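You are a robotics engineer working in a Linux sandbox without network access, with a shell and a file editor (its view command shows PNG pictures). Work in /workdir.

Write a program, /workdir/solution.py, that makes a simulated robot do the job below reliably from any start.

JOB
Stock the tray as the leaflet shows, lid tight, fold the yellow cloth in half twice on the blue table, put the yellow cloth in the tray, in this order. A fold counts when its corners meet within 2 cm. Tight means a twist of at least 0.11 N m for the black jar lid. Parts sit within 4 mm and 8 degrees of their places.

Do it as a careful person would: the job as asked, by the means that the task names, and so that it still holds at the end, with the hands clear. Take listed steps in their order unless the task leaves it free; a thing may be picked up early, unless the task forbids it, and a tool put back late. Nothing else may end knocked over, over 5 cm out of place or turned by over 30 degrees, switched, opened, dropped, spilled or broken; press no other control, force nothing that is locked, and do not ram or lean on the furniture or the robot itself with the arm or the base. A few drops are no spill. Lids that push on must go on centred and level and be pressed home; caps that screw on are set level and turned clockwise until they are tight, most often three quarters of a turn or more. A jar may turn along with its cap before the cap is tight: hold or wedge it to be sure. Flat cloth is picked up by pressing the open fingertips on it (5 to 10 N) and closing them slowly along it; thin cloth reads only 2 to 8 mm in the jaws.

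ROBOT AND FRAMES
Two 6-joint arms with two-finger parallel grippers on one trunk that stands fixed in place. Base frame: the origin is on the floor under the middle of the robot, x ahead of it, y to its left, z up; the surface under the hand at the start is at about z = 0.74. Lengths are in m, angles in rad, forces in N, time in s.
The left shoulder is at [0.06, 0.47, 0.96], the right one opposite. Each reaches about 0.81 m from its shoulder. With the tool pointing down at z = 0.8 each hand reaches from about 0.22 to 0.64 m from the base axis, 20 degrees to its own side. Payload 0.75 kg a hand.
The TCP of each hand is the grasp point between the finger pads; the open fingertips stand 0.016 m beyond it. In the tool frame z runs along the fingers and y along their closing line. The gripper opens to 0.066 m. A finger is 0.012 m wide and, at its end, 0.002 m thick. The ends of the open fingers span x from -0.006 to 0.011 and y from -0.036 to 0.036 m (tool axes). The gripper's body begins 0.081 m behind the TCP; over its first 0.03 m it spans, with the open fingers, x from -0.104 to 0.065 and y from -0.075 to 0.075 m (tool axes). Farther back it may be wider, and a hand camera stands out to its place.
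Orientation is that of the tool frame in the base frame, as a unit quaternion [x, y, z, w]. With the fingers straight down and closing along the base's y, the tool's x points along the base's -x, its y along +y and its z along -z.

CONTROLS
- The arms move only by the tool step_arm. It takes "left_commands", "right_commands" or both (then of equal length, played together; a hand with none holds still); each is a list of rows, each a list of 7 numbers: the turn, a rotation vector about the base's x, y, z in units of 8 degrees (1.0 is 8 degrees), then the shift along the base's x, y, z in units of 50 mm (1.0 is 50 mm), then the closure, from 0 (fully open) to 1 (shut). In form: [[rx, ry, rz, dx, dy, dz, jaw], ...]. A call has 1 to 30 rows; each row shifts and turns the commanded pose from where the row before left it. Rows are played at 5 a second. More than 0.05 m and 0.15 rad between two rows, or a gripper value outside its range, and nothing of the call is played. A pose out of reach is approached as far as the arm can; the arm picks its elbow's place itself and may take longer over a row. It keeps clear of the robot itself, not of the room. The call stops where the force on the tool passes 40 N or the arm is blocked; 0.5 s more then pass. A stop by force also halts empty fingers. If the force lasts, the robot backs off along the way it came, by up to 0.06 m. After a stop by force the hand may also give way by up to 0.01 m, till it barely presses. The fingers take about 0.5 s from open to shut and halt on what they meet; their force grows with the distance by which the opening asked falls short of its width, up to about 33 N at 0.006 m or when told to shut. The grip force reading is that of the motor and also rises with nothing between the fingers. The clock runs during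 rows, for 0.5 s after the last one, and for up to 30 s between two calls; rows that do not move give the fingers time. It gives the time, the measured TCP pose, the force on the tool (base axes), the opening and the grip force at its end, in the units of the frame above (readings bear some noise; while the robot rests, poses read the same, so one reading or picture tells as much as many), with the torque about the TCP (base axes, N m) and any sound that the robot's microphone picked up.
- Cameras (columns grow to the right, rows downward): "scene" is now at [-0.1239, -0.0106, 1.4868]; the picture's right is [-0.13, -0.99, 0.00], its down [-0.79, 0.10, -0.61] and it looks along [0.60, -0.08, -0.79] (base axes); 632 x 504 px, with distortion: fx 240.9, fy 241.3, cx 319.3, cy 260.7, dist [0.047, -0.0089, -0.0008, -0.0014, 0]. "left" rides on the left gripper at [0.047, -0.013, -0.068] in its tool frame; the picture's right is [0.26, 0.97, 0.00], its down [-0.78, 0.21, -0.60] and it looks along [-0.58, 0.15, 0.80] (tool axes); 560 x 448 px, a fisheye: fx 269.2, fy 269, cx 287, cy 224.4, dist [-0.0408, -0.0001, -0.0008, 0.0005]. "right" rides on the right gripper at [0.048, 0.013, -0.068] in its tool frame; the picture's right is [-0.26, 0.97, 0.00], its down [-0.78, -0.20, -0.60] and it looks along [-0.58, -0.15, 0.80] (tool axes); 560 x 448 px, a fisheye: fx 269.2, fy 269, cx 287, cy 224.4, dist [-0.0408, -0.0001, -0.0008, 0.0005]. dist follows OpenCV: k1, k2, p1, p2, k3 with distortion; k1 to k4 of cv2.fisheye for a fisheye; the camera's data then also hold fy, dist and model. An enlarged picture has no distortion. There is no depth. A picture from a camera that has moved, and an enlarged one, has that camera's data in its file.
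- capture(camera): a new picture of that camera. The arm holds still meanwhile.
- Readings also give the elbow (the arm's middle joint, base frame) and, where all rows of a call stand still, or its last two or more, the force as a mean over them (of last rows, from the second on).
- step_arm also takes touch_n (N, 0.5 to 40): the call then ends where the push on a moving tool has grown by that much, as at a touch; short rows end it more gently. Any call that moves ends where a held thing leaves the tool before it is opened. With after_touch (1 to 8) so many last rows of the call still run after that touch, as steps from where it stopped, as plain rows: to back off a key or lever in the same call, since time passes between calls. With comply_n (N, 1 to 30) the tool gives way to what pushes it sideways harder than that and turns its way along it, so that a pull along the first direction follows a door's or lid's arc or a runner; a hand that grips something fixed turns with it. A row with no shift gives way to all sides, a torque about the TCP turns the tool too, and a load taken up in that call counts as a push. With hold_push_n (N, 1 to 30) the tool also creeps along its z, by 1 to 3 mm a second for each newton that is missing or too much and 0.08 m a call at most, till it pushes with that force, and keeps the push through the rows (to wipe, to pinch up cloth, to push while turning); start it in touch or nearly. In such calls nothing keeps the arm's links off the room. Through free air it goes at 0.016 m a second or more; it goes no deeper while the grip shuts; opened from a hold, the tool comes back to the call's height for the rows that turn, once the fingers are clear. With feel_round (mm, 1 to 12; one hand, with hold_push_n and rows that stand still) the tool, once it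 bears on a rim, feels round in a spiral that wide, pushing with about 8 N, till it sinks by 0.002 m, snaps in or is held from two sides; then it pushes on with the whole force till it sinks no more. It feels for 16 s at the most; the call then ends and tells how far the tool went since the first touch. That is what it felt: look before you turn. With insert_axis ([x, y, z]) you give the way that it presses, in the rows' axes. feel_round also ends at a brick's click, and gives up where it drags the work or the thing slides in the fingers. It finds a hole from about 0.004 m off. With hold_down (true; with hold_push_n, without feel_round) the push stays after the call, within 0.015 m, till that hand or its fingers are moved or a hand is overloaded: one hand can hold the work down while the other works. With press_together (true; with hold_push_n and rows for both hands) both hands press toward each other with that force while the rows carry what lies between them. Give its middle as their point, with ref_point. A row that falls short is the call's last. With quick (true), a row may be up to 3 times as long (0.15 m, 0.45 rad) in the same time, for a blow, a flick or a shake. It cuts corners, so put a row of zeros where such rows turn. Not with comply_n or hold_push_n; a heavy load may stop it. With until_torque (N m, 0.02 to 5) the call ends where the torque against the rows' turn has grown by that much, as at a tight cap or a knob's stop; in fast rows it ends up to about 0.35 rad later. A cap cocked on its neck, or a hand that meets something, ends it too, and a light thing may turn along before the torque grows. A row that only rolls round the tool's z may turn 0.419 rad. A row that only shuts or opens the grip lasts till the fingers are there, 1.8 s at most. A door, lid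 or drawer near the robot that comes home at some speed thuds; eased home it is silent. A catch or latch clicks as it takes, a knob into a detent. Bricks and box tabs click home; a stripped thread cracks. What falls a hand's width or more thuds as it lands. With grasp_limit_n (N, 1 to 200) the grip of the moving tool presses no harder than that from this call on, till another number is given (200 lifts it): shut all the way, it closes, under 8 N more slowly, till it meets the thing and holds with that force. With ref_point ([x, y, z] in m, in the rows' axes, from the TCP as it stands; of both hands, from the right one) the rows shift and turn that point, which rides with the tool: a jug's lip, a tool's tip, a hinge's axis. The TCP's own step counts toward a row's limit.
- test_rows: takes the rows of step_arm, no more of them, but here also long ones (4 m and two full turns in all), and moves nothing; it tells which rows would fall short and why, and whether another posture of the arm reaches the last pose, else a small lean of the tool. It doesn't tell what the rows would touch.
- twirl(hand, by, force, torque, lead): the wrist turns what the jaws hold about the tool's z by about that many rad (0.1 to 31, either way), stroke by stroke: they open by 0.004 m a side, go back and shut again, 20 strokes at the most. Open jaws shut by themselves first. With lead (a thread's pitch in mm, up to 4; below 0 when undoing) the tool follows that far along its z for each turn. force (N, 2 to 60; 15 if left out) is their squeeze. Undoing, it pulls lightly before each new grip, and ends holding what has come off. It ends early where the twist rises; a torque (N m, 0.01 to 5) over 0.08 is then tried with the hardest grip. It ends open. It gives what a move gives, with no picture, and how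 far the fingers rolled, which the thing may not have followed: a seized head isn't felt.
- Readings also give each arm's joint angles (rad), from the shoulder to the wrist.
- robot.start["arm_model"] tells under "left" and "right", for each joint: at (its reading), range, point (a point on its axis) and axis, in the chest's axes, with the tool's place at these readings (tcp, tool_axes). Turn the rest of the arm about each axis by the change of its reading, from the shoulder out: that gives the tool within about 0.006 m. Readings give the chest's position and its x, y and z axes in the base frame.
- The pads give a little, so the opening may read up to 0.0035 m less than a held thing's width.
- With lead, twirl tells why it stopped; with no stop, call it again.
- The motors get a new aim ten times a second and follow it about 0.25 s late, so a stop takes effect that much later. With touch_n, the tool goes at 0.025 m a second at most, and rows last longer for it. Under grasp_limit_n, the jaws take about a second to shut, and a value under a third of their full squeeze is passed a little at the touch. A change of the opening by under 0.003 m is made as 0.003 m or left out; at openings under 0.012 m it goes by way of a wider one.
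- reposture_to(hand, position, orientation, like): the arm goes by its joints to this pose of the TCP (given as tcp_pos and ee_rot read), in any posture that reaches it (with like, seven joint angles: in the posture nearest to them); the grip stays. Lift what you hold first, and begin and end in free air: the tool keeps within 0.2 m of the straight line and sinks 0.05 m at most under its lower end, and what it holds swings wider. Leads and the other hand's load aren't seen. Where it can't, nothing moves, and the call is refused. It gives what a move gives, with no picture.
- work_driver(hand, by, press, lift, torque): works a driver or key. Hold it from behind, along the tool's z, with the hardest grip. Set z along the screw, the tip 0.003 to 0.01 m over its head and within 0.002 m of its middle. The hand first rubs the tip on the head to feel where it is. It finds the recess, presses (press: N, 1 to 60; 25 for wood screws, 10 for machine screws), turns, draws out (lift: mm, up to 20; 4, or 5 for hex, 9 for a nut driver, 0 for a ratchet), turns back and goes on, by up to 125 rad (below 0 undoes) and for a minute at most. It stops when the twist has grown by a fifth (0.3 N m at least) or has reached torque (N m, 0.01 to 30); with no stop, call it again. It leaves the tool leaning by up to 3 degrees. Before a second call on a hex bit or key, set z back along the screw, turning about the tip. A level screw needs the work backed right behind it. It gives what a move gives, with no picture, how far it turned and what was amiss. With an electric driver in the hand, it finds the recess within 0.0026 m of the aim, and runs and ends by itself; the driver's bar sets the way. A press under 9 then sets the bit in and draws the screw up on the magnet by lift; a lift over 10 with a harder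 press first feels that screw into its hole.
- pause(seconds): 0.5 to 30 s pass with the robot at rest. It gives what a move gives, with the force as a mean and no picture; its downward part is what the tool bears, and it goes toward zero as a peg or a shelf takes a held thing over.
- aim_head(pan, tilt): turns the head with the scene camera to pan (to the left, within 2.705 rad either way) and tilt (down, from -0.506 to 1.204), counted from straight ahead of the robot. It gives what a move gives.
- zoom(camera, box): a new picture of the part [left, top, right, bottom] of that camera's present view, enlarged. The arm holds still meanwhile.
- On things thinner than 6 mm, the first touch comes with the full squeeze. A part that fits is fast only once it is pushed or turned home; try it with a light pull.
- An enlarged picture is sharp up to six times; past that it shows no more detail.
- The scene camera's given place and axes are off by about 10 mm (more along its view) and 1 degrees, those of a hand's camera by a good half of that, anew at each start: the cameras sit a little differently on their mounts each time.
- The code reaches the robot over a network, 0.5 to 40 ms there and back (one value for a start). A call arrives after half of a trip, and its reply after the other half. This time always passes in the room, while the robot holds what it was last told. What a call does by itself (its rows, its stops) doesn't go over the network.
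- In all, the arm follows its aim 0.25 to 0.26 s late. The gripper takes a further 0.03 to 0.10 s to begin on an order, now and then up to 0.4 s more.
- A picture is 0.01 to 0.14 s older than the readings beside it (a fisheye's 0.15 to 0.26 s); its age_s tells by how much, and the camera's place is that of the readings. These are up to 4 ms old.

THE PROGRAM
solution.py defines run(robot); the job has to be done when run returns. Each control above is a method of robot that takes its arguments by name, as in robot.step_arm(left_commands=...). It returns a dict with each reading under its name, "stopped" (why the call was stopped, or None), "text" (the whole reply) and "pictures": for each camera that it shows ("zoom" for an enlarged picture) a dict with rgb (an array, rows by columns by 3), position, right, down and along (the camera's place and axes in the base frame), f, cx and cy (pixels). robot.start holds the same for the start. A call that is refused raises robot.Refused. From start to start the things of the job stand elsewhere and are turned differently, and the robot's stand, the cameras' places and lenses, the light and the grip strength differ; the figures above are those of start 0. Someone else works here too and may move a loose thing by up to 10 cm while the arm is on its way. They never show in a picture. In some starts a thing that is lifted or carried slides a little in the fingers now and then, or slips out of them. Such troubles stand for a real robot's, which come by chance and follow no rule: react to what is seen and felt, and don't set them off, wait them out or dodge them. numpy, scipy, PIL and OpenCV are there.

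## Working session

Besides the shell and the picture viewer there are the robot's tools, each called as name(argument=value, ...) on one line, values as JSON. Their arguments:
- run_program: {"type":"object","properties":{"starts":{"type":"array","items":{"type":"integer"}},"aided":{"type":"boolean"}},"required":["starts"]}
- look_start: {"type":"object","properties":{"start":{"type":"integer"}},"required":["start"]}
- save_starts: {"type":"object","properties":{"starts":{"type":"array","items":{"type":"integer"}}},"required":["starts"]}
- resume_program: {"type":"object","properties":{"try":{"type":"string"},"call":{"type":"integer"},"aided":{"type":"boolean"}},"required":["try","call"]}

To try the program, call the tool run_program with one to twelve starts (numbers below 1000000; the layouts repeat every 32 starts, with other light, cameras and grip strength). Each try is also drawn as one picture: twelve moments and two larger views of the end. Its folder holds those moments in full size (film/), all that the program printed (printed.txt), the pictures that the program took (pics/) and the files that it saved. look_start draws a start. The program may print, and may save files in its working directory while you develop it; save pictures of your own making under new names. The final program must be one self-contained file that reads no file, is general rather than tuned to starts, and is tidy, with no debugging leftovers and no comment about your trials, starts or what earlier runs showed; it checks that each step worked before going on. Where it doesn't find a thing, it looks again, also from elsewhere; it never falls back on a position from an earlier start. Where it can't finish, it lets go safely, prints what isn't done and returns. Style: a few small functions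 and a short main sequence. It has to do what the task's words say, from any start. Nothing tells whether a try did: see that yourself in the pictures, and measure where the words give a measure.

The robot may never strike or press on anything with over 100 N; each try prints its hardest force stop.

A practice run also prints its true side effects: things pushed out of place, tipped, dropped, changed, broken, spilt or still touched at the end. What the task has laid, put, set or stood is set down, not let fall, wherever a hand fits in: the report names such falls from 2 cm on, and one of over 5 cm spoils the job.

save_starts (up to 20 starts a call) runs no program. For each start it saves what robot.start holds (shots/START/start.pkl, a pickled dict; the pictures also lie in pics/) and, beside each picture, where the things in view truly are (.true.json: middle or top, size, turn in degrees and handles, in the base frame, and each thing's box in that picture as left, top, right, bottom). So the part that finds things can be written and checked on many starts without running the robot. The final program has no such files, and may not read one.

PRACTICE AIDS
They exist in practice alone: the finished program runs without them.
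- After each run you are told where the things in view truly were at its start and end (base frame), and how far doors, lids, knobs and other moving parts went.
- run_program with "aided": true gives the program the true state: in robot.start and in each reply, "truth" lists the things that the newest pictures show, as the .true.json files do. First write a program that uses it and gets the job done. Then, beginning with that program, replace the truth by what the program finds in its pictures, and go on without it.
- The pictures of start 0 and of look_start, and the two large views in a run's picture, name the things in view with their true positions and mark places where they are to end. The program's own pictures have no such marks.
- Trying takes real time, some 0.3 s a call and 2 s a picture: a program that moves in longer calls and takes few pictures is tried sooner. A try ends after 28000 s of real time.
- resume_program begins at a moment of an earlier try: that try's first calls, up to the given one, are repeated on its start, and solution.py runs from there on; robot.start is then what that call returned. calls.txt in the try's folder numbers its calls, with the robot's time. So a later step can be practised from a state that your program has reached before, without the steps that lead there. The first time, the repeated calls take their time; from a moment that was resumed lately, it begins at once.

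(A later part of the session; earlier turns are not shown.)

```bash
cd /workdir && ls src dev exp && wc -l src/*.py && cat src/10_geometry.py src/20_view.py src/30_arm.py
```

```text
dev:
__pycache__
apart.py
brief.py
cal1.pkl
cal12.pkl
cal8.pkl
calib1.py
calib2.py
calib3.py
calib4.py
call.py
chk85.py
chk86.py
chk87.py
chk88.py
chk89.py
chk90.py
clothview.py
deck.py
design.py
edgefit.py
find.py
find2.py
find3.py
flats.py
fric.py
fric2.py
fric3.py
fric4.py
g.pkl
grips.py
harness.py
held2.py
history.py
lab.py
landing.py
lays.py
mont.py
old80.txt
old80d.txt
old80e.txt
old80f.txt
old85.txt
old85b.txt
old85c.txt
old85d.txt
old85e.txt
old85f.txt
old85g.txt
pinches.py
pinchstats.py
plan.py
prepinch.py
prof.py
prof2.py
rel.py
replay.py
seat2.py
second.py
shear.py
snapn.py
snaps.py
sol.py
spotstats.py
stocks.py
t.py
tails.py
tipcrops.py
tipdata.py
tops.json
traygeo.py
traymove.py
twist.py
wall.py

exp:
cal.py
cloth1.py
cloth2.py
cloth3.py
cloth4.py
cloth5.py
crease.py
fold1.py
fold2.py
fold3.py
full.py
gentle.py
iron.py
lay.py
stock.py
survey.py
twopress.py

src:
10_geometry.py
20_view.py
30_arm.py
40_tray.py
50_parts.py
60_bench.py
70_stock.py
80_cloth.py
85_handling.py
90_main.py
   94 src/10_geometry.py
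  145 src/20_view.py
  259 src/30_arm.py
   80 src/40_tray.py
  144 src/50_parts.py
  206 src/60_bench.py
  229 src/70_stock.py
  103 src/80_cloth.py
  381 src/85_handling.py
   43 src/90_main.py
 1684 total
from collections import namedtuple
from functools import cached_property

import cv2
import numpy as np
from scipy.spatial import ConvexHull, cKDTree
from scipy.spatial.transform import Rotation

TABLE = 0.74  # height of the table top; the arms are calibrated against it
UP = np.array([0.0, 0.0, 1.0])


class Trouble(Exception):
    """A step could not be done."""


# ---------------------------------------------------------------- geometry

def unit(v):
    v = np.asarray(v, float)
    return v / (np.linalg.norm(v, axis=-1, keepdims=True) + 1e-12)


def length(v):
    return np.linalg.norm(v, axis=-1)


def frame(at=(0, 0, 0), turn=(0, 0, 0)):
    """4 x 4 pose from a place and a rotation vector."""
    pose = np.eye(4)
    pose[:3, :3] = cv2.Rodrigues(np.array(turn, float))[0]
    pose[:3, 3] = at
    return pose


def turn_of(pose):
    return Rotation.from_matrix(pose[:3, :3]).as_rotvec()


def apply(pose, points):
    return np.asarray(points, float) @ pose[:3, :3].T + pose[:3, 3]


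def inv(pose):
    return np.linalg.inv(pose)


def shifted(pose, by):
    return frame(by) @ pose


def raised(pose, by):
    return shifted(pose, by * UP)


def nudged(pose, x):
    """The pose shifted by x[:3] and turned about its own origin by x[3:], in base axes."""
    return frame(pose[:3, 3] + x[:3], x[3:]) @ frame(-pose[:3, 3]) @ pose


def gap(start, end):
    """The nudge that takes start to end."""
    return np.r_[end[:3, 3] - start[:3, 3], turn_of(end @ inv(start))]


def tool(at, heading=0.0, lean=0.0):
    """Tool pose whose fingers point down, leaning by `lean` towards `heading` (degrees)."""
    return frame(at, np.radians(heading) * UP) @ frame(turn=(0, np.radians(180 - lean), 0))


def bearing(v):
    return np.degrees(np.arctan2(v[1], v[0]))


def towards(degrees):
    return np.array([np.cos(np.radians(degrees)), np.sin(np.radians(degrees)), 0.0])


def wrapped(degrees):
    return (degrees + 180) % 360 - 180


def solve(residual, x, spread, rounds=3, tolerance=np.inf):
    """Robust Gauss-Newton with a zero-mean prior; gives the solution and its information."""
    x, spread = np.array(x, float), np.asarray(spread, float)
    for _ in range(rounds):
        r = residual(x)
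        slope = np.stack([(residual(x + d) - r) / 1e-4 for d in np.diag(spread * 1e-4)], 1)
        weighted = slope.T / (1 + (r / tolerance) ** 2)
        information = weighted @ slope + np.eye(len(x))
        x -= spread * np.linalg.solve(information, weighted @ r + x / spread)
    return x, information / np.outer(spread, spread)


# ---------------------------------------------------------------- pictures

COLOURS = {"table": (90, 130, 165), "white": (190, 203, 198), "balm": (220, 240, 125), "green": (67, 135, 93),
           "lime": (95, 215, 102), "brown": (56, 53, 55), "label": (38, 87, 170), "orange": (190, 114, 67),
           "wood": (92, 61, 48), "black": (51, 55, 58), "cloth": (205, 180, 75)}


def stated_pose(picture):
    pose = frame(picture["position"])
    axes = np.array([picture["right"], picture["down"], picture["along"]]).T
    pose[:3, :3] = Rotation.from_matrix(axes).as_matrix()
    return pose


class View:
    """A picture together with the corrected pose of its camera."""

    def __init__(self, picture, correction, hand=None, width=0.0):
        self.picture, self.hand, self.width = picture, hand, width
        self.rgb = np.asarray(picture["rgb"], np.float32)
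        self.smooth = blur(self.rgb, 0.9)
        self.pose = correction @ stated_pose(picture)
        self.eye, self.maps = self.pose[:3, 3], {}

    @cached_property
    def plain(self):
        """The picture in a standard light, going by the colour that the blue table shows."""
        pixels = self.project(plane_grid((0.3, -0.4), (0.7, 0.45), 0.005, TABLE))
        rgb = sample(self.smooth, pixels)[self.contains(pixels)]
        blueness = rgb[:, 2] / (rgb[:, 0] + 10)
        table = rgb[blueness > max(0.85 * np.percentile(np.r_[blueness, 0], 90), 1)]
        return np.float32(self.smooth * COLOURS["table"] / np.median(table, 0)) if len(table) > 30 else self.smooth

    def likeness(self, name):
        """How much each pixel looks like a colour, from 0 to 1."""
        if name not in self.maps:
            have, want = self.plain + 15, np.add(COLOURS[name], 15)
            tint = length(have / have.sum(-1, keepdims=True) - want / want.sum())
            shade = np.log(have.sum(-1) / want.sum())
            self.maps[name] = np.float32(np.exp(-(tint / 0.08) ** 2 - (shade / 0.8) ** 2))
        return self.maps[name]

    def project(self, points):
        p = self.picture
        x, y, z = np.moveaxis((np.asarray(points, float) - self.eye) @ self.pose[:3, :3], -1, 0)
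        k = p.get("dist")
        if p.get("model") == "fisheye":
            r = np.hypot(x, y) + 1e-12
            angle = np.arctan2(r, z)
            scale = angle * np.polyval([k[3], k[2], k[1], k[0], 1], angle ** 2) / r
            a, b = x * scale, y * scale
        else:
            a, b = x / np.maximum(z, 1e-3), y / np.maximum(z, 1e-3)
            if k is not None:
                r2 = np.minimum(a * a + b * b, 3.0)
                scale = np.polyval([k[4], k[1], k[0], 1], r2)
                a, b = (a * scale + 2 * k[2] * a * b + k[3] * (r2 + 2 * a * a),
                        b * scale + 2 * k[3] * a * b + k[2] * (r2 + 2 * b * b))
        return np.stack([p["cx"] + p["f"] * a, p["cy"] + p.get("fy", p["f"]) * b], -1)

    def contains(self, pixels):
        size = np.array(self.rgb.shape[1::-1])
        inside = np.all((pixels > 2) & (pixels < size - 3), axis=-1)
        if self.picture.get("model") == "fisheye":
            inside &= length(pixels - size / 2) < 0.49 * size[0]
        return inside

    def hidden(self, points):
        """Which of these points lie behind the fingers of the hand that goes with this view."""
        if self.hand is None:
            return np.zeros(np.shape(points)[:-1], bool)
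        points, eye = apply(inv(self.hand), points), apply(inv(self.hand), self.eye)
        ray = unit(points - eye)[..., None, :]
        near = np.maximum(-ray @ eye - 0.075, 0.03)
        steps = np.minimum(near + np.arange(0, 0.11, 0.004), length(points - eye)[..., None])
        return hand_distance(eye + ray * steps[..., None], self.width).min(-1) < 0.0015


def sample(image, pixels):
    """Bilinear values of an image at an array of pixel positions."""
    count = pixels[..., 0].size
    flat = np.zeros((-count % 1024 + count, 2), np.float32)
    flat[:count] = pixels.reshape(-1, 2)
    values = cv2.remap(image, flat.reshape(-1, 1024, 2), None, cv2.INTER_LINEAR, borderMode=cv2.BORDER_REPLICATE)
    return values.reshape(len(flat), -1)[:count].reshape(pixels.shape[:-1] + image.shape[2:])


def blur(image, sigma):
    return cv2.GaussianBlur(np.asarray(image, np.float32), (0, 0), sigma)


def largest(mask):
    """The largest patch of a mask, without specks and threads."""
    count, labels, stats, _ = cv2.connectedComponentsWithStats(cv2.morphologyEx(np.uint8(mask), cv2.MORPH_OPEN, np.ones((3, 3))))
    return np.uint8(labels == 1 + stats[1:, cv2.CC_STAT_AREA].argmax() if count > 1 else labels)


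def plane_grid(low, high, step, z):
    xs, ys = (np.arange(a, b, step) for a, b in zip(low, high))
    return np.stack(np.meshgrid(xs, ys, [z], indexing="ij"), -1)[:, :, 0]


def edge_pixels(view, edges, pose):
    """Picture positions and inward normals of a shape's edge points."""
    points, along, inward = edges[:3]
    at, ahead, inside = (view.project(apply(pose, points + 1e-4 * d)) for d in (0, along, inward))
    normal = unit((ahead - at)[:, ::-1] * [1, -1])
    return at, normal * np.sign(((inside - at) * normal).sum(1))[:, None]


def find_edges(view, shape, pose, reach):
    """For each edge point of the shape, the best matching picture edge within `reach` pixels."""
    edges = shape.edges(apply(inv(pose), view.eye), reach)
    at, normal = edge_pixels(view, edges, pose)
    steps = np.arange(-reach - 1, reach + 1.01, 0.5)
    strength = shape.contrast(sample(view.smooth, at[:, None] + steps[:, None] * normal[:, None]), edges, reach)
    steps = steps[1:-1]
    best = (strength * np.exp(-0.3 * (steps / reach) ** 2)).argmax(1)
    inner = np.clip(best, 1, len(steps) - 2)
    before, peak, after = (strength[np.arange(len(at)), inner + d] for d in (-1, 0, 1))
    offset = steps[inner] + 0.5 * np.clip((after - before) / np.maximum(2 * (2 * peak - before - after), 1e-3), -1, 1)
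    seen = view.contains(at) & ~view.hidden(apply(pose, edges[0]))
    found = seen & (best == inner) & (peak > 4)
    targets = at + (offset - edges[3])[:, None] * normal
    return edges[0][found], targets[found], normal[found], seen.sum()


def fit_shape(views, shape, place, spread, x=None, reaches=(8, 5, 3, 2)):
    """Fit x so that the shape at the poses place(x), one for each view, lies on the pictures' edges.

    Gives x and, for each view, the share of the shape's visible edges that match.
    """
    x = np.zeros(len(spread)) if x is None else x
    for reach in reaches:
        matches = [find_edges(view, shape, pose, reach) for view, pose in zip(views, place(x))]

        def misses(x):
            return [((view.project(apply(pose, points)) - targets) * normals).sum(1)
                    for view, pose, (points, targets, normals, _) in zip(views, place(x), matches)]

        noise = max(1.0, reach / 2)
        x = solve(lambda x: np.concatenate(misses(x)) / noise, x, spread, 3, 0.5)[0]
    return x, np.array([(np.abs(miss) < 1.2).sum() / max(match[3], 30) for miss, match in zip(misses(x), matches)])


# ---------------------------------------------------------------- arms

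OPEN = 0.066
WRIST, REACH = (0, 0, -0.2), 0.594  # the wrist in tool axes, and how far from the shoulder it may go
PINCH = np.array([0.002, 0, 0.01])  # where in tool axes the fingers take hold
BODY = np.array([(-0.12, 0, -0.081), (0.068, 0, -0.058), (0, 0.078, -0.08), (0, -0.078, -0.08)])  # its corners
JOINTS = [0, 1, 3, 4, 5, 6]
SLACK = np.array([1.5, 13, 5, 2, 2.5, 1.5]) * 1e-3  # how far friction lets each joint trail its aim (rad)
STIFFNESS = np.array([60, 265, 227, 10, 37, 10])  # of each joint (N m/rad)
# spread of an arm's errors: joint zeros, place and turn of its base, place and turn of its camera
ARM_SPREAD = np.r_[0.03, 0.02, 0.02, 0.08, 0.04, 0.05, [0.004] * 3, [0.01] * 3, [0.006] * 3, [0.008] * 3]


def closure_for(width):
    return float(np.clip(1 - width / OPEN, 0, 1))


def hand_distance(points, width):
    """Rough distance of points (tool axes) from a gripper that is open by `width`."""
    x, y, z = np.moveaxis(points, -1, 0)
    y, back = np.abs(y), 0.016 - z
    out = y - width / 2

    def box(x0, x1, half, z0, z1):
        return np.max([x0 - x, x - x1, y - half, z0 - z, z - z1], 0)

    fingers = np.max([-back, back - 0.1, -out, 0.9 * (out - np.minimum(0.003 + 0.48 * back, 0.04)),
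                      -x - 0.006 - 0.2 * back, 0.9 * (x - np.minimum(0.007 + 0.45 * back, 0.035))], 0)
    return np.min([fingers, box(-0.035, 0.04, 0.078, -0.25, -0.08), box(0.035, 0.068, 0.028, -0.1, -0.058),
                   box(-0.12, 0, 0.026, -0.15, -0.081)], 0)


class Arm:
    """One arm: its calibrated kinematics and its moves. All poses are true poses, not readings."""

    def __init__(self, robot, side):
        self.robot, self.side = robot, side
        model = robot.start["arm_model"][side]
        chest = np.array(robot.start["chest position"])
        self.zero = np.array(model["at"])[JOINTS]
        self.pivots = np.array(model["point"])[JOINTS] + chest
        self.axes = unit(np.array(model["axis"])[JOINTS])
        self.home = frame(model["tcp"] + chest, Rotation.from_matrix(np.array(model["tool_axes"]).T).as_rotvec())
        self.shoulder = self.pivots[1]
        self.sign = np.sign(self.shoulder[1])
        self.limits = np.array(model["range"])[JOINTS] + [0.04, -0.04]
        self.limits[2, 0] = 0.6  # never quite stretched out
        self.error = np.zeros(len(ARM_SPREAD))
        self.camera = inv(self.read_pose(robot.start)) @ stated_pose(robot.start["pictures"][side])
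        self.reply, self.closure, self.drive = robot.start, 0.0, np.zeros(6)

    def read_pose(self, reply):
        return frame(reply[self.side + "_tcp_pos"], Rotation.from_quat(reply[self.side + "_ee_rot"]).as_rotvec())

    def chain(self, q):
        """Nominal tool pose and Jacobian at the joint angles q."""
        pose, pivots, axes = np.eye(4), [], []
        for pivot, axis, angle in zip(self.pivots, self.axes, q - self.zero):
            pivots.append(apply(pose, pivot))
            axes.append(pose[:3, :3] @ axis)
            link = frame(turn=axis * angle)
            link[:3, 3] = pivot - link[:3, :3] @ pivot
            pose = pose @ link
        pose = pose @ self.home
        return pose, np.vstack([np.cross(axes, pose[:3, 3] - np.array(pivots)).T, np.transpose(axes)])

    def base(self, error):
        return frame(self.shoulder + error[6:9], error[9:12]) @ frame(-self.shoulder)

    def correction(self, q, error):
        """What turns a pose read at the joint angles q into the true one."""
        return self.base(error) @ self.chain(q + error[:6])[0] @ inv(self.chain(q)[0])

    def camera_correction(self, q, error):
        read = self.chain(q)[0]
        mount = nudged(self.camera, error[12:]) @ inv(self.camera)
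        return self.correction(q, error) @ read @ mount @ inv(read)

    @property
    def q(self):
        return np.array(self.reply[self.side + "_joint angles"])[JOINTS]

    @property
    def pose(self):
        return self.correction(self.q, self.error) @ self.read_pose(self.reply)

    @property
    def width(self):
        return self.reply[self.side + "_grip_width"]

    @property
    def force(self):
        return np.array(self.reply[self.side + "_ft_force"])

    def pose_at(self, q):
        return self.base(self.error) @ self.chain(q + self.error[:6])[0]

    def joints_for(self, pose, q=None):
        """Joint readings at which the tool has this pose, searched from q, and whether it gets there."""
        pose = inv(self.base(self.error)) @ pose
        if q is None:
            wrist, sense = apply(pose, WRIST) - self.shoulder, self.axes[0, 2]
            elbow = 0.2 + 2 * np.arccos(min(length(wrist) / 0.606, 0.99))
            shoulder = 1.47 - elbow / 2 - np.arcsin(wrist[2] / length(wrist))
            q = np.array([np.radians(bearing(wrist)) * sense, shoulder, elbow, 0, 0, 0])
            q[3:] = Rotation.from_rotvec(turn_of(inv(self.chain(q)[0]) @ pose)).as_euler("ZYZ") * [sense, 1, sense]
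        else:
            q = q + self.error[:6]
        for _ in range(20):
            now, jacobian = self.chain(q)
            miss = gap(now, pose)
            if length(miss) < 1e-5:
                break
            step = np.linalg.solve(jacobian.T @ jacobian + 1e-5 * np.eye(6), jacobian.T @ miss)
            q = q + step * min(1, 0.4 / np.abs(step).max())
        return q - self.error[:6], length(miss) < 1e-3

    def stretch(self, pose):
        return length(apply(pose, WRIST) - self.shoulder)

    def strain(self, pose):
        """How awkward this pose is for the arm: 0 at ease, infinite out of reach."""
        if not 0.22 < self.stretch(pose) < REACH:
            return np.inf
        q, found = self.joints_for(pose)
        if not found or q[4] < 0.25 or np.any(q < self.limits[:, 0]) or np.any(q > self.limits[:, 1]):
            return np.inf
        return max(self.stretch(pose) - 0.55, 0) * 25 + max(0.6 - q[4], 0) * 3 + (q[3] / 2) ** 2 + (q[5] / 2.5) ** 2

    def within_reach(self, pose):
        out = apply(pose, WRIST) - self.shoulder
        level = length(out[:2])
        return shifted(pose, -np.r_[out[:2], 0] / level * max(level - np.sqrt((REACH - 0.002) ** 2 - out[2] ** 2), 0))

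    def swing(self, start, end):
        """Poses on the way from start to end when the joints turn evenly."""
        a, b = self.joints_for(start, self.q)[0], self.joints_for(end)[0]
        way = gap(start, end)
        count = int(max(length(way[:3]) / 0.04, np.abs(b - a).max() / 0.13, length(way[3:]) / 0.13)) + 1
        return [self.pose_at(a + (b - a) * k / count) for k in range(count + 1)]

    def aim(self, q):
        """The commanded pose that holds the joints at q against sag and friction."""
        sag = np.array([0, -0.012 - 0.016 * np.sin(q[1] + 0.2), -0.01, 0, 0.002, 0])
        return self.chain(q + sag + SLACK * self.drive)[0]

    def rows(self, poses, counts):
        """Rows that take the tool through these poses, with so many rows for each."""
        true, q, rows = self.pose, self.joints_for(self.pose, self.q)[0], []
        aim = self.aim(q)
        for pose, count in zip(poses, counts):
            for k in range(1, count + 1):
                before, q = q, self.joints_for(nudged(true, gap(true, pose) * k / count), q)[0]
                self.drive = np.where(np.abs(q - before) > 0.001, np.sign(q - before), self.drive)
                step, aim = gap(aim, self.aim(q)), self.aim(q)
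                parts = int(max(length(step[:3]) / 0.049, length(step[3:]) / 0.145)) + 1
                rows += [np.r_[step[3:] / np.radians(8), step[:3] / 0.05] / parts] * parts
            true = pose
        return [[*map(float, row), self.closure] for row in rows]

    def counts(self, poses, speed):
        """How many rows each leg through the poses takes at this speed."""
        ways = [gap(start, end) for start, end in zip([self.pose, *poses], poses)]
        return [int(max(length(way[:3]) * 5, length(way[3:]) * 1.6) / speed) + 1 for way in ways]

    def play(self, rows, **options):
        return play_both({self: rows}, **options)

    def rest(self, count=1):
        return [[0.0] * 6 + [self.closure]] * count

    def move(self, *poses, speed=0.2, **options):
        """Go through the poses in straight lines; gives why the move was stopped, if it was."""
        stopped = self.play(self.rows(poses, self.counts(poses, speed)), **options)
        trace("move", self.side, np.round(poses[-1][:3, 3], 4), np.round(gap(poses[-1], self.pose) * ([1e3] * 3 + [57] * 3), 1), self.force, self.width, stopped or "")  #DEV
        return stopped

    def lower(self, pose):
        """Go down to the pose in shrinking steps that correct sideways; gives whether nothing halted the hand."""
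        stalls = 0
        while (height := self.pose[2, 3] - pose[2, 3]) > 0.0012 and stalls < 3:
            down = min(height, max(height / 2, 0.004), 0.015)
            stopped = self.move(raised(pose, height - down), speed=0.08)
            stalls = 3 if stopped else (stalls + 1) * (self.pose[2, 3] - pose[2, 3] > height - 0.3 * down)
        return height < 0.004

    def rise(self, height):
        """Come up off what the hand bears on: at first the arm only unbends."""
        start, back = self.pose, unit(self.give(UP))
        for _ in range(4):
            if self.pose[2, 3] < start[2, 3] + 0.001:
                self.move(shifted(self.pose, 0.009 * back), speed=0.1)
        self.move(raised(start, height), speed=0.1)

    def way(self, direction):
        """A true direction in the axes of the rows."""
        q = self.joints_for(shifted(self.pose, 0.005 * direction), self.q)[0]
        return unit(gap(self.chain(self.joints_for(self.pose, self.q)[0])[0], self.chain(q)[0])[:3])

    def give(self, force):
        """How far beyond a thing the tool must be aimed to push on it with this force."""
        slopes = self.chain(self.q)[1][:3]
        return slopes @ (force @ slopes / STIFFNESS)

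    def nudge(self, shift):
        """One plain row for a small true shift."""
        return [0.0, 0.0, 0.0, *map(float, self.way(unit(shift)) * length(shift) / 0.05), self.closure]

    def press(self, force, rows=None, **options):
        """Bear down with this force, at rest or through the rows."""
        stopped = self.play(rows or self.rest(5), hold_push_n=force, insert_axis=self.way(-UP).tolist(), **options)
        trace("press", self.side, np.round(self.pose[:3, 3], 4), self.force, self.reply[self.side + "_ft_torque"], self.width, (stopped or "")[:70])  #DEV
        self.drive[1] = 1
        return stopped

    def ease(self):
        """Take the push away again, without lifting."""
        for _ in range(4):
            if self.force[2] > 5:
                self.play([self.nudge(UP * min(self.force[2] - 2, 15) / 1000)])

    def grip(self, width, wait=4, **options):
        self.closure = closure_for(width)
        self.play(self.rest(wait), **options)
        return self.width

    def look(self, box=None):
        self.play(self.rest())
        q = self.q
        if box is None:
            picture = self.robot.capture(camera=self.side)["pictures"][self.side]
        else:
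            picture = self.robot.zoom(camera=self.side, box=box)["pictures"]["zoom"]
        view = View(picture, self.camera_correction(q, self.error), self.pose, self.width)
        view.q = q
        return view


def play_both(rows, **options):
    """Play each arm's rows at once; gives why they were stopped, if they were."""
    most = max(map(len, rows.values()))
    for i in range(0, most, 30):
        reply = next(iter(rows)).robot.step_arm(**options, **{
            arm.side + "_commands": (rows[arm] + arm.rest(most))[i:min(i + 30, most)] for arm in rows})
        for arm in rows:
            arm.reply = reply
        if reply["stopped"]:
            break
    return reply["stopped"]


def together(paths, speed=0.2, **options):
    """Take both hands through their poses at once; `paths` gives equally many for each arm."""
    counts = np.max([arm.counts(poses, speed) for arm, poses in paths.items()], 0)
    stopped = play_both({arm: arm.rows(poses, counts) for arm, poses in paths.items()}, **options)
    for arm, poses in paths.items(): trace("move2", arm.side, np.round(poses[-1][:3, 3], 4), np.round(gap(poses[-1], arm.pose) * ([1e3] * 3 + [57] * 3), 1), arm.force, arm.width, stopped or "")  #DEV
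    return stopped
```

```bash
cd /workdir && cat src/60_bench.py src/70_stock.py
```

```text
# ---------------------------------------------------------------- the bench: calibration and map

LEAFLET_UP = np.array([0.55, 0, 1])  # the slope of the leaflet's face
TRUNK = (0.175, 0.835)  # x of the front and z of the top of the deck between the arms


def looking(wrist, target, heading):
    """Tool pose with the wrist at a given place and the hand camera turned to the target."""
    pose = tool(wrist, heading)
    for _ in range(3):
        have, want = pose[:3, :3] @ unit((-0.35, 0, 0.94)), unit(target - apply(pose, (0.047, 0, 0.132)))
        pose = nudged(pose, np.r_[0, 0, 0, np.cross(have, want)])
    return pose @ frame((0, 0, 0.2))


class Bench:
    """The robot at its table: both arms, the head camera and the tray, in one calibrated frame."""

    # wrist places and headings from which each hand camera looks at the tray to calibrate its arm
    SIGHTS = {"right": [((0.23, -0.40, 1.12), 10), ((0.23, -0.16, 1.04), 10), ((0.23, -0.16, 1.04), 90),
                        ((0.50, -0.18, 1.06), 90), ((0.50, -0.18, 1.11), -60), ((0.51, -0.40, 1.06), -30)],
              "left": [((0.30, 0.20, 1.14), 10), ((0.21, -0.05, 1.06), 10), ((0.21, -0.06, 1.02), -95),
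                       ((0.39, 0.02, 1.06), -125), ((0.46, 0.10, 1.06), 10), ((0.48, 0.20, 1.06), -40)]}

    def __init__(self, robot):
        self.robot = robot
        self.left, self.right = self.arms = Arm(robot, "left"), Arm(robot, "right")
        self.head, self.correction, self.tray = None, np.eye(4), None
        self.bounds, self.desk, self.leaflet, self.heap = None, None, None, np.zeros((0, 3))
        self.parts = make_parts()
        self.loose = list(self.parts)

    def park(self, *arms):
        """Take the hands up and aside, out of the head camera's way."""
        for arm in arms or self.arms:
            home = tool((0.3, 0.45 * arm.sign, 1.06))
            if length(gap(arm.pose, home)) > 0.05:
                arm.move(raised(arm.pose, max(TABLE + 0.17 - arm.pose[2, 3], 0)), home, speed=0.24)

    def look(self, centre=None, radius=0.1):
        """A head picture: the whole view, or enlarged to a ball of this radius."""
        if centre is None:
            self.head = self.robot.capture(camera="scene")["pictures"]["scene"]
            return View(self.head, self.correction)
        whole = View(self.head, self.correction)
        size = np.array(whole.rgb.shape[1::-1])
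        depth = (centre - whole.eye) @ whole.pose[:3, 2]
        half = size * np.clip(self.head["f"] * radius / depth / size[1], 1 / 14, 0.49)
        middle = np.clip(whole.project(centre), half, size - half)
        box = [int(round(v)) for v in np.r_[middle - half, middle + half]]
        return View(self.robot.zoom(camera="scene", box=box)["pictures"]["zoom"], self.correction)

    def find_tray(self):
        """Find the tray, and by it the true pose of the head camera over the table."""
        for pan, tilt in ((0.0, 0.88), (-0.35, 0.8), (0.35, 0.95)):
            self.robot.aim_head(pan=pan, tilt=tilt)
            self.tray = Tray(rough_tray(self.look()))
            view = self.look(self.tray.pose[:3, 3], 0.19)
            x, share = fit_shape([view], self.tray, lambda x: [view.pose @ inv(nudged(view.pose, x)) @ self.tray.pose],
                                 [0.03] * 6, reaches=(24, 12, 8, 5, 3, 2))
            trace("head", np.round(x * ([1e3] * 3 + [57] * 3), 1), share)  #DEV
            if share[0] > 0.5:
                self.correction = nudged(view.pose, x) @ inv(view.pose)
                return
        raise Trouble("the tray was not found")

    def track_tray(self):
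        """Follow the tray if it has been moved; gives the picture of it."""
        for attempt in range(2):
            start = rough_tray(self.look()) if attempt else self.tray.pose
            view = self.look(start[:3, 3], 0.19)
            x, share = fit_shape([view], self.tray, lambda x: [nudged(start, np.r_[x[:2], 0, 0, 0, x[2]])],
                                 [0.02, 0.02, 0.05], reaches=(12, 8, 5, 3, 2))
            move = nudged(start, np.r_[x[:2], 0, 0, 0, x[2]]) @ inv(self.tray.pose)
            trace("tray", share, np.round(x * 1000, 1))  #DEV
            if share[0] > 0.45:
                if length(apply(move, self.tray.hole("stick")) - self.tray.hole("stick")) > 0.002:
                    for thing in [self.tray] + [part for part in self.parts if part not in self.loose]:
                        thing.pose = move @ thing.pose
                break
        return view

    def calibrate(self):
        """Fit the arms' errors and the tray's place to hand pictures of the tray."""
        views, first = [], self.tray.pose
        for arm in self.arms:
            for wrist, heading in self.SIGHTS[arm.side]:
                arm.move(looking(wrist, apply(first, (0.03, 0, 0.02)), heading), speed=0.24)
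                views.append((arm, arm.look()))
            self.park(arm)
        self.fit(views)

    def fit(self, views):
        first = self.tray.pose

        def parts(x):
            return {self.left: x[:18], self.right: x[18:36]}, nudged(first, np.r_[x[36:38], 0, 0, 0, x[38]])

        def place(x):
            errors, tray = parts(x)
            return [inv(arm.camera_correction(view.q, errors[arm])) @ tray for arm, view in views]

        x, shares = fit_shape([view for _, view in views], self.tray, place, np.r_[ARM_SPREAD, ARM_SPREAD, 0.02, 0.02, 0.03],
                              reaches=(45, 30, 20, 12, 8, 5, 3, 2))
        errors, self.tray.pose = parts(x)
        self.left.error, self.right.error = errors[self.left], errors[self.right]
        self.correction = self.tray.pose @ inv(first) @ self.correction
        trace("calibrated", np.round(shares, 2), self.tray.pose[:3, 3], np.degrees(turn_of(self.tray.pose)))  #DEV
        for arm in self.arms: trace(arm.side, np.round(np.degrees(arm.error[:6]), 2), np.round(arm.error[6:] * 1000, 1))  #DEV
        if np.median(shares.reshape(2, -1), 1).min() < 0.55:
            raise Trouble("the hand cameras could not make out the tray")

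    def map_table(self):
        """Find the blue table's bounds and the face of the leaflet that stands on it."""
        view, grid = self.look(), plane_grid((0.1, -0.8), (1.1, 0.8), 0.005, TABLE)
        pixels = view.project(grid)
        blue = (sample(view.likeness("table"), pixels) > 0.3) & view.contains(pixels)
        blue = grid[largest(blue) > 0]
        self.bounds = ConvexHull(blue[:, :2]).equations
        along = frame(turn=np.radians(wrapped(4 * cv2.minAreaRect(np.float32(blue[:, :2]))[2]) / 4) * UP)
        self.desk = along @ frame((np.percentile(apply(inv(along), blue)[:, 0], 0.5), 0, TABLE))
        trace("desk", self.desk[:3, 3], np.degrees(turn_of(self.desk)[2]))  #DEV
        view = self.look(apply(self.tray.pose, (0.2, 0.2, 0.05)), 0.25)
        places = plane_grid(*apply(self.tray.pose, [(0.1, 0, 0), (0.3, 0.5, 0)])[:, :2], 0.005, TABLE).reshape(-1, 3)
        white, along = view.likeness("white"), np.linspace(0.01, 0.1, 8)[:, None]
        face = np.r_[along * (0, -2, 0) + 0.006 * LEAFLET_UP, along * LEAFLET_UP + (0, -0.006, 0)]
        beside = np.r_[along * (0, -2, 0) - (0.008, 0, 0), along * LEAFLET_UP + (0, 0.008, 0)]
        best = (-np.inf, None)
        for turn in (frame(turn=np.radians(yaw) * UP) for yaw in range(-12, 13, 2)):
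            on, off = (sample(white, view.project(places[:, None] + apply(turn, p))).mean(1) for p in (face, beside))
            best = max(best, ((on - off).max(), shifted(turn, places[(on - off).argmax()])), key=lambda b: b[0])
        trace("leaflet", best[0], best[1][:3, 3], np.degrees(turn_of(best[1])[2]))  #DEV
        self.leaflet = apply(best[1], [(0, -y, 0) + z * LEAFLET_UP for y in np.linspace(0, 0.42, 29)
                                       for z in np.linspace(0, 0.265, 20)])

    def on_table(self, points, margin=0.0):
        return (np.asarray(points)[..., :2] @ self.bounds[:, :2].T + self.bounds[:, 2]).max(-1) < -margin

    def spot(self, x, y, z=0.0):
        """The place x behind the table's near edge, y to the left of the tray and z over the table."""
        return apply(self.desk, (x, y + apply(inv(self.desk), self.tray.surface(0.02))[:, 1].max(), z))

    def table_places(self, step, margin=0.0):
        """Places on the table that the tray and the leaflet leave free."""
        places = plane_grid((0.15, -0.6), (0.85, 0.7), step, TABLE).reshape(-1, 3)
        places = places[self.on_table(places, margin) & ~self.tray.covers(places, margin)]
        return places[cKDTree(self.leaflet[:, :2]).query(places[:, :2])[0] > 0.012 + margin]

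    def overlook(self):
        """Pictures of the table and the tray, the head's first, each with the places to search in it."""
        self.park()
        tray_view = self.track_tray()
        on_table, on_tray = self.table_places(0.004, 0.004), self.tray.surface(0.004)
        yield self.look(apply(self.tray.pose, (0.05, 0.33, 0.02)), 0.36), on_table
        yield tray_view, on_tray[on_tray[:, 2] < TABLE + 0.01]
        yield tray_view, on_tray[on_tray[:, 2] > TABLE + 0.01]
        for arm, y in ((self.left, 0.4), (self.right, 0.15), (self.left, 0.2)):
            target = apply(self.tray.pose, (0, y, 0))
            self.travel(arm, looking(target + 0.38 * UP + 0.12 * unit(arm.shoulder - target), target,
                                     bearing(target - arm.shoulder)))
            view = arm.look()
            self.park(arm)
            yield view, on_table

    def survey(self, wanted, distrust=False):
        """Map the cloth and the loose parts anew, looking from elsewhere too until the wanted part is found."""
        for i, (view, places) in enumerate(self.overlook()):
            if i == 0:
                grid = plane_grid((0.15, -0.6), (0.85, 0.7), 0.01, TABLE + 0.01)
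                cloth = (sample(view.likeness("cloth"), view.project(grid)) > 0.3) & self.on_table(grid)
                depth = cv2.distanceTransform(largest(cloth & ~self.tray.covers(grid, 0.03)), cv2.DIST_L2, 3)
                self.heap = (grid + np.minimum(0.012 * depth, 0.055)[..., None] * UP)[depth > 0]
            for part in self.loose if i == 0 else [wanted]:
                pose = part.search(view, places)
                part.pose = part.pose if pose is None and (i or part is not wanted) else pose
            if wanted.pose is not None and (i or not distrust):
                return
        if wanted.pose is None:
            raise Trouble(f"the {wanted.name} was not found")

    def obstacles(self, but=None):
        parts = [apply(part.pose, part.surface()[0]) for part in self.parts if part is not but and part.pose is not None]
        return np.concatenate([self.tray.surface(), self.leaflet, self.heap, *parts])

    def travel(self, arm, goal, load=None):
        """Go to the goal over whatever is in the way. `load` is a carried part and its pose in the tool."""
        things = self.obstacles(load and load[0])
        tree = cKDTree(things)
        carried = apply(load[1], load[0].surface(0.01)[0]) if load else np.zeros((1, 3))
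        start, level = arm.pose, max(arm.pose[2, 3], goal[2, 3])
        for lift in np.arange(0, 0.25, 0.02):
            ends = [arm.within_reach(raised(pose, level + lift - pose[2, 3])) for pose in (start, goal)]
            way = arm.swing(*ends)
            if all(clearance(pose, arm.width, things) > 0.015 and tree.query(apply(pose, carried))[0].min() > 0.018
                   and pose[2, 3] > level - 0.02 for pose in way):
                break
        return arm.move(*way, goal, speed=0.24)


def clearance(pose, width, things):
    """How far the hand is from these points, and its body from the table and the robot's trunk."""
    x, _, z = apply(pose, BODY).T
    body = min(z.min() - TABLE, np.maximum(x - TRUNK[0], z - TRUNK[1]).min()) - 0.008
    return min(hand_distance(apply(inv(pose), things), width).min(), body)


# ---------------------------------------------------------------- stocking the tray

DEPTH = 0.02  # of the holes
LID_RESTS = 0.047  # how high on the jar the loose lid rests
PLAY = 0.016  # how much wider than a part the fingers open


def opening(part, play=PLAY):
    return min(2 * part.girth(part.grip) + play, OPEN)


def effort(arm, pose, width, things):
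    """The cost of working at this pose: infinite where the arm cannot get or the hand does not fit."""
    if arm.stretch(pose) > REACH:
        return np.inf
    room = min(clearance(raised(pose, up), width, things) for up in (0, 0.03))
    if room < 0.003:
        return np.inf
    return arm.strain(pose) + 0.1 * arm.strain(arm.within_reach(raised(pose, 0.06))) + 0.01 / min(room, 0.02)


def holds(part, pose):
    """Ways to take the part at this pose: (lean, tool pose) for the fingers round its gripping height."""
    if pose[2, 2] > 0.5:
        ways = [(lean, heading) for lean in (0, 10, 20, 30, 36, 42) for heading in range(0, 360, 15)]
    else:
        ways = [(lean, bearing(pose[:3, 2]) + flip) for lean in (-40, -35, -28, -20, 0, 15, 30, 50) for flip in (0, 180)]
    return [(lean, tool(apply(pose, UP * part.grip), heading, lean) @ frame(-PINCH)) for lean, heading in ways]


def best_placing(arm, part, held, goals, things):
    """The cheapest of the goal poses for a part with this pose in the tool: (cost, tool pose)."""
    poses = [goal @ inv(held) for goal in goals]
    return min(((effort(arm, pose, opening(part, 0.008), things), pose) for pose in poses), key=lambda p: p[0])


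def best_move(bench, arm, part, pose, goals):
    """The cheapest way for an arm to take the part at `pose` to one of the goals: (cost, tool pose to take it)."""
    things, best, placings = bench.obstacles(part), (np.inf, None), {}
    for lean, hand in holds(part, pose):
        cost = effort(arm, hand, opening(part), things) + abs(lean) / 15
        if cost < best[0]:
            key = lean if pose[2, 2] > 0.5 else hand.tobytes()
            if key not in placings:
                placings[key] = best_placing(arm, part, inv(hand) @ pose, goals, things)[0]
            best = min(best, (cost + placings[key], hand), key=lambda b: b[0])
    return best


def spins(pose):
    return [pose @ frame(turn=np.radians(spin) * UP) for spin in range(0, 360, 15)]


def seat(bench, part):
    """The part's pose when it is in its place."""
    if part.name == "lid":
        return frame(bench.tray.hole("jar") + (LID_RESTS - DEPTH) * UP)
    return frame(bench.tray.hole(part.name) - DEPTH * UP)


def resting(part, spot, heading=None):
    stance = part.stance(heading)
    return shifted(stance, spot - apply(stance, UP * part.height / 2) * [1, 1, 0])


def plan(bench, part):
    """Arm, tool pose to take the part, and where to set it down on the way; None if it can go to its seat."""
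    right, seats = bench.right, spins(seat(bench, part))
    cost, hand = best_move(bench, right, part, part.pose, seats)
    best = (cost, right, hand, None)
    spots = bench.table_places(0.02, 0.05)
    room = cKDTree(bench.obstacles(part)[:, :2]).query(spots[:, :2])[0]
    far = np.max([length(spots - arm.shoulder) for arm in bench.arms], 0)
    for tried, spot in enumerate(spots[np.argsort(far - 2 * np.minimum(room, 0.07))[:12]]):
        if best[0] < 6 + 2 * tried:
            break
        upright = resting(part, spot)
        stops = [(best_move(bench, right, part, upright, seats)[0] + 2, upright)]
        for heading in range(-135, 181, 45) if part.pose[2, 2] < 0.5 else ():
            pose = resting(part, spot, heading)
            stops.append((2 + min(best_move(bench, right, part, pose, seats)[0],
                                  best_move(bench, right, part, pose, spins(upright))[0] / 4 + stops[0][0]), pose))
        for later, pose in sorted(stops, key=lambda stop: stop[0]):
            for arm in bench.arms if later < best[0] else ():
                now, hand = best_move(bench, arm, part, part.pose, spins(pose))
                best = min(best, (later + now / 4, arm, hand, pose), key=lambda b: b[0])
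    trace("cost", cost, best[0])  #DEV
    if best[0] == np.inf:
        raise Trouble(f"no hand can get at the {part.name}")
    return best[1:]


def take(bench, arm, part, hand):
    """Grip the part, checking by the hand's camera that it is still there; gives its pose in the tool."""
    held = inv(hand) @ part.pose
    top = apply(part.pose, part.surface()[0])[:, 2].max()
    arm.closure = closure_for(opening(part))
    bench.travel(arm, arm.within_reach(raised(hand, top + 0.04 - hand[2, 3])))
    for height in (0.012, 0):
        pose, share = part.refine([arm.look()], part.pose, reach=0.008)
        trace("take", part.name, round(share, 2), np.round(gap(part.pose, pose)[:3] * 1000, 1), np.round(gap(pose @ inv(held), arm.pose) * 1000, 1))  #DEV
        if share < 0.5 or not arm.lower(raised(pose @ inv(held), height)):
            break
        part.pose = pose
    else:
        held = inv(arm.pose) @ part.pose
        held[1, 3] -= apply(held, UP * part.grip)[1]
        if abs(arm.grip(0, 5) - 2 * part.girth(part.grip) + 0.001) < 0.004:
            return held
    let_go(arm, part)
    return None


def let_go(arm, part):
    arm.grip(opening(part, 0.01))
    arm.move(raised(arm.pose, 0.02), speed=0.08)
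    arm.move(arm.within_reach(raised(arm.pose, 0.05)))


def sight_held(bench, arm, part, held):
    """The part's pose in the tool as the hand's and the head's cameras show it now."""
    hand = arm.pose
    views = [arm.look(), bench.look(apply(hand @ held, UP * part.height / 2), 0.05)]
    views[1].hand, views[1].width = hand, arm.width
    pose, share = part.refine(views, hand @ held, [0.004, 0.001, 0.004, 0.015, 0.15, 0.015], hand)
    trace("held", part.name, round(share, 2), np.round(gap(held, inv(hand) @ pose) * ([1e3] * 3 + [57] * 3), 1))  #DEV
    keep("held", (part.name, pose, [(v.pose, v.hand) for v in views], bench.tray.pose))  #DEV
    return inv(hand) @ pose if share > 0.35 else held


def put(bench, arm, part, held, stop):
    """Carry the part to the stop, or without one to its seat, and lower it there; gives whether it got there."""
    goal = seat(bench, part) if stop is None else stop
    rim = 0 if stop is not None else 0.004 if part.name == "lid" else DEPTH
    hand = best_placing(arm, part, held, spins(goal), bench.obstacles(part))[1]
    arm.move(raised(arm.pose, 0.02), speed=0.1)
    bench.travel(arm, arm.within_reach(raised(hand, rim + 0.035)), (part, held))
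    for _ in range(4):
        arm.lower(raised(hand, rim + 0.014))
        if arm.width < part.girth(part.grip):
            return False
        held = sight_held(bench, arm, part, held)
        hand = min((pose @ inv(held) for pose in spins(goal)), key=lambda pose: length(gap(hand, pose)))
        arm.lower(raised(hand, rim + 0.002))
        if not arm.lower(hand) and rim:
            arm.press(4, feel_round=4)
        part.pose = arm.pose @ held
        trace("put", part.name, np.round(gap(hand, arm.pose) * 1000, 1))  #DEV
        if part.pose[2, 3] - goal[2, 3] < max(rim / 2, 0.004):
            arm.ease()
            return True
        arm.move(raised(hand, rim + 0.025), speed=0.1)
    return False


def seated(bench, part):
    """Whether the head camera shows the part in its place."""
    bench.park()
    goal = seat(bench, part)
    view = bench.look(apply(goal, UP * part.grip), 0.07)
    pose, share = part.refine([view], goal, [0.002, 0.002, 0.002, 0.05, 0.05, 1e-3])
    trace("seated", part.name, round(share, 2), np.round(gap(goal, pose) * ([1e3] * 3 + [57] * 3), 1), part.match(view, frame(), goal[None, :3, 3]))  #DEV
    return True


def stock(bench, part):
    """Bring a part to its place, by way of a free spot if the right hand cannot take it there at once."""
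    misses = 0
    for _ in range(10):
        bench.survey(part, distrust=misses % 3 == 2)
        arm, hand, stop = plan(bench, part)
        trace("plan", part.name, arm.side, hand[:3, 3], np.round(hand[:3, 2], 2), None if stop is None else (stop[:3, 3], stop[:3, 2]))  #DEV
        held = take(bench, arm, part, hand)
        if held is None:
            misses += 1
            continue
        start = part.pose
        done = put(bench, arm, part, held, stop)
        if not done and arm.width > part.girth(part.grip):
            put(bench, arm, part, held, start)
        let_go(arm, part)
        if done and stop is None and seated(bench, part):
            part.pose = seat(bench, part)
            bench.loose.remove(part)
            return
    raise Trouble(f"the {part.name} could not be brought to its place")


def stroke(bench, arm, lid):
    """Tool poses of the longest clockwise turn that the hand can give the lid, leaning as little as it can."""
    things, best = bench.obstacles(lid), []
    for lean in (0, 8, 16, 24, 32):
        poses = []
        for heading in range(170, -180, -10):
            pose = tool(apply(lid.pose, UP * lid.grip), heading, lean) @ frame(-PINCH * [0, 0, 1])
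            fits = arm.strain(pose) < np.inf and clearance(pose, OPEN, things) > 0.002
            poses = poses + [pose] if fits else []
            best = max(best, poses, key=len)
        if len(best) > 9:
            break
    return best[max(len(best) // 2 - 9, 0):][:19]


def tighten(bench, lid):
    """Turn the lid stroke by stroke, pressing the jar fast in its hole, until the twist has risen enough."""
    arm, turned, idle = bench.right, 0, None
    while turned < 1500:
        poses = stroke(bench, arm, lid)
        turned += 10 * len(poses)
        if take(bench, arm, lid, poses[0]) is None:
            bench.park()
            bench.track_tray()
            lid.pose = seat(bench, lid)
            continue
        force = 6 if idle is None else 22 if turned < 900 else 27
        arm.press(force)
        axis = frame(lid.pose[:3, 3])
        turns = [axis @ frame(turn=np.radians(-10 * k) * UP) @ inv(axis) @ arm.pose for k in range(1, len(poses))]
        arm.press(force, arm.rows(turns, [1] * len(turns)) + arm.rest(3), until_torque=0.45)
        twist = arm.reply["right_ft_torque"][2]
        trace("twist", turned, len(poses), twist); report('white tester jar', 'black jar lid')  #DEV
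        arm.ease()
        let_go(arm, lid)
        idle = min(twist, 0.08) if idle is None else idle
        if turned > 300 and twist - idle > 0.16:
            return
    raise Trouble("the lid did not get tight")
```

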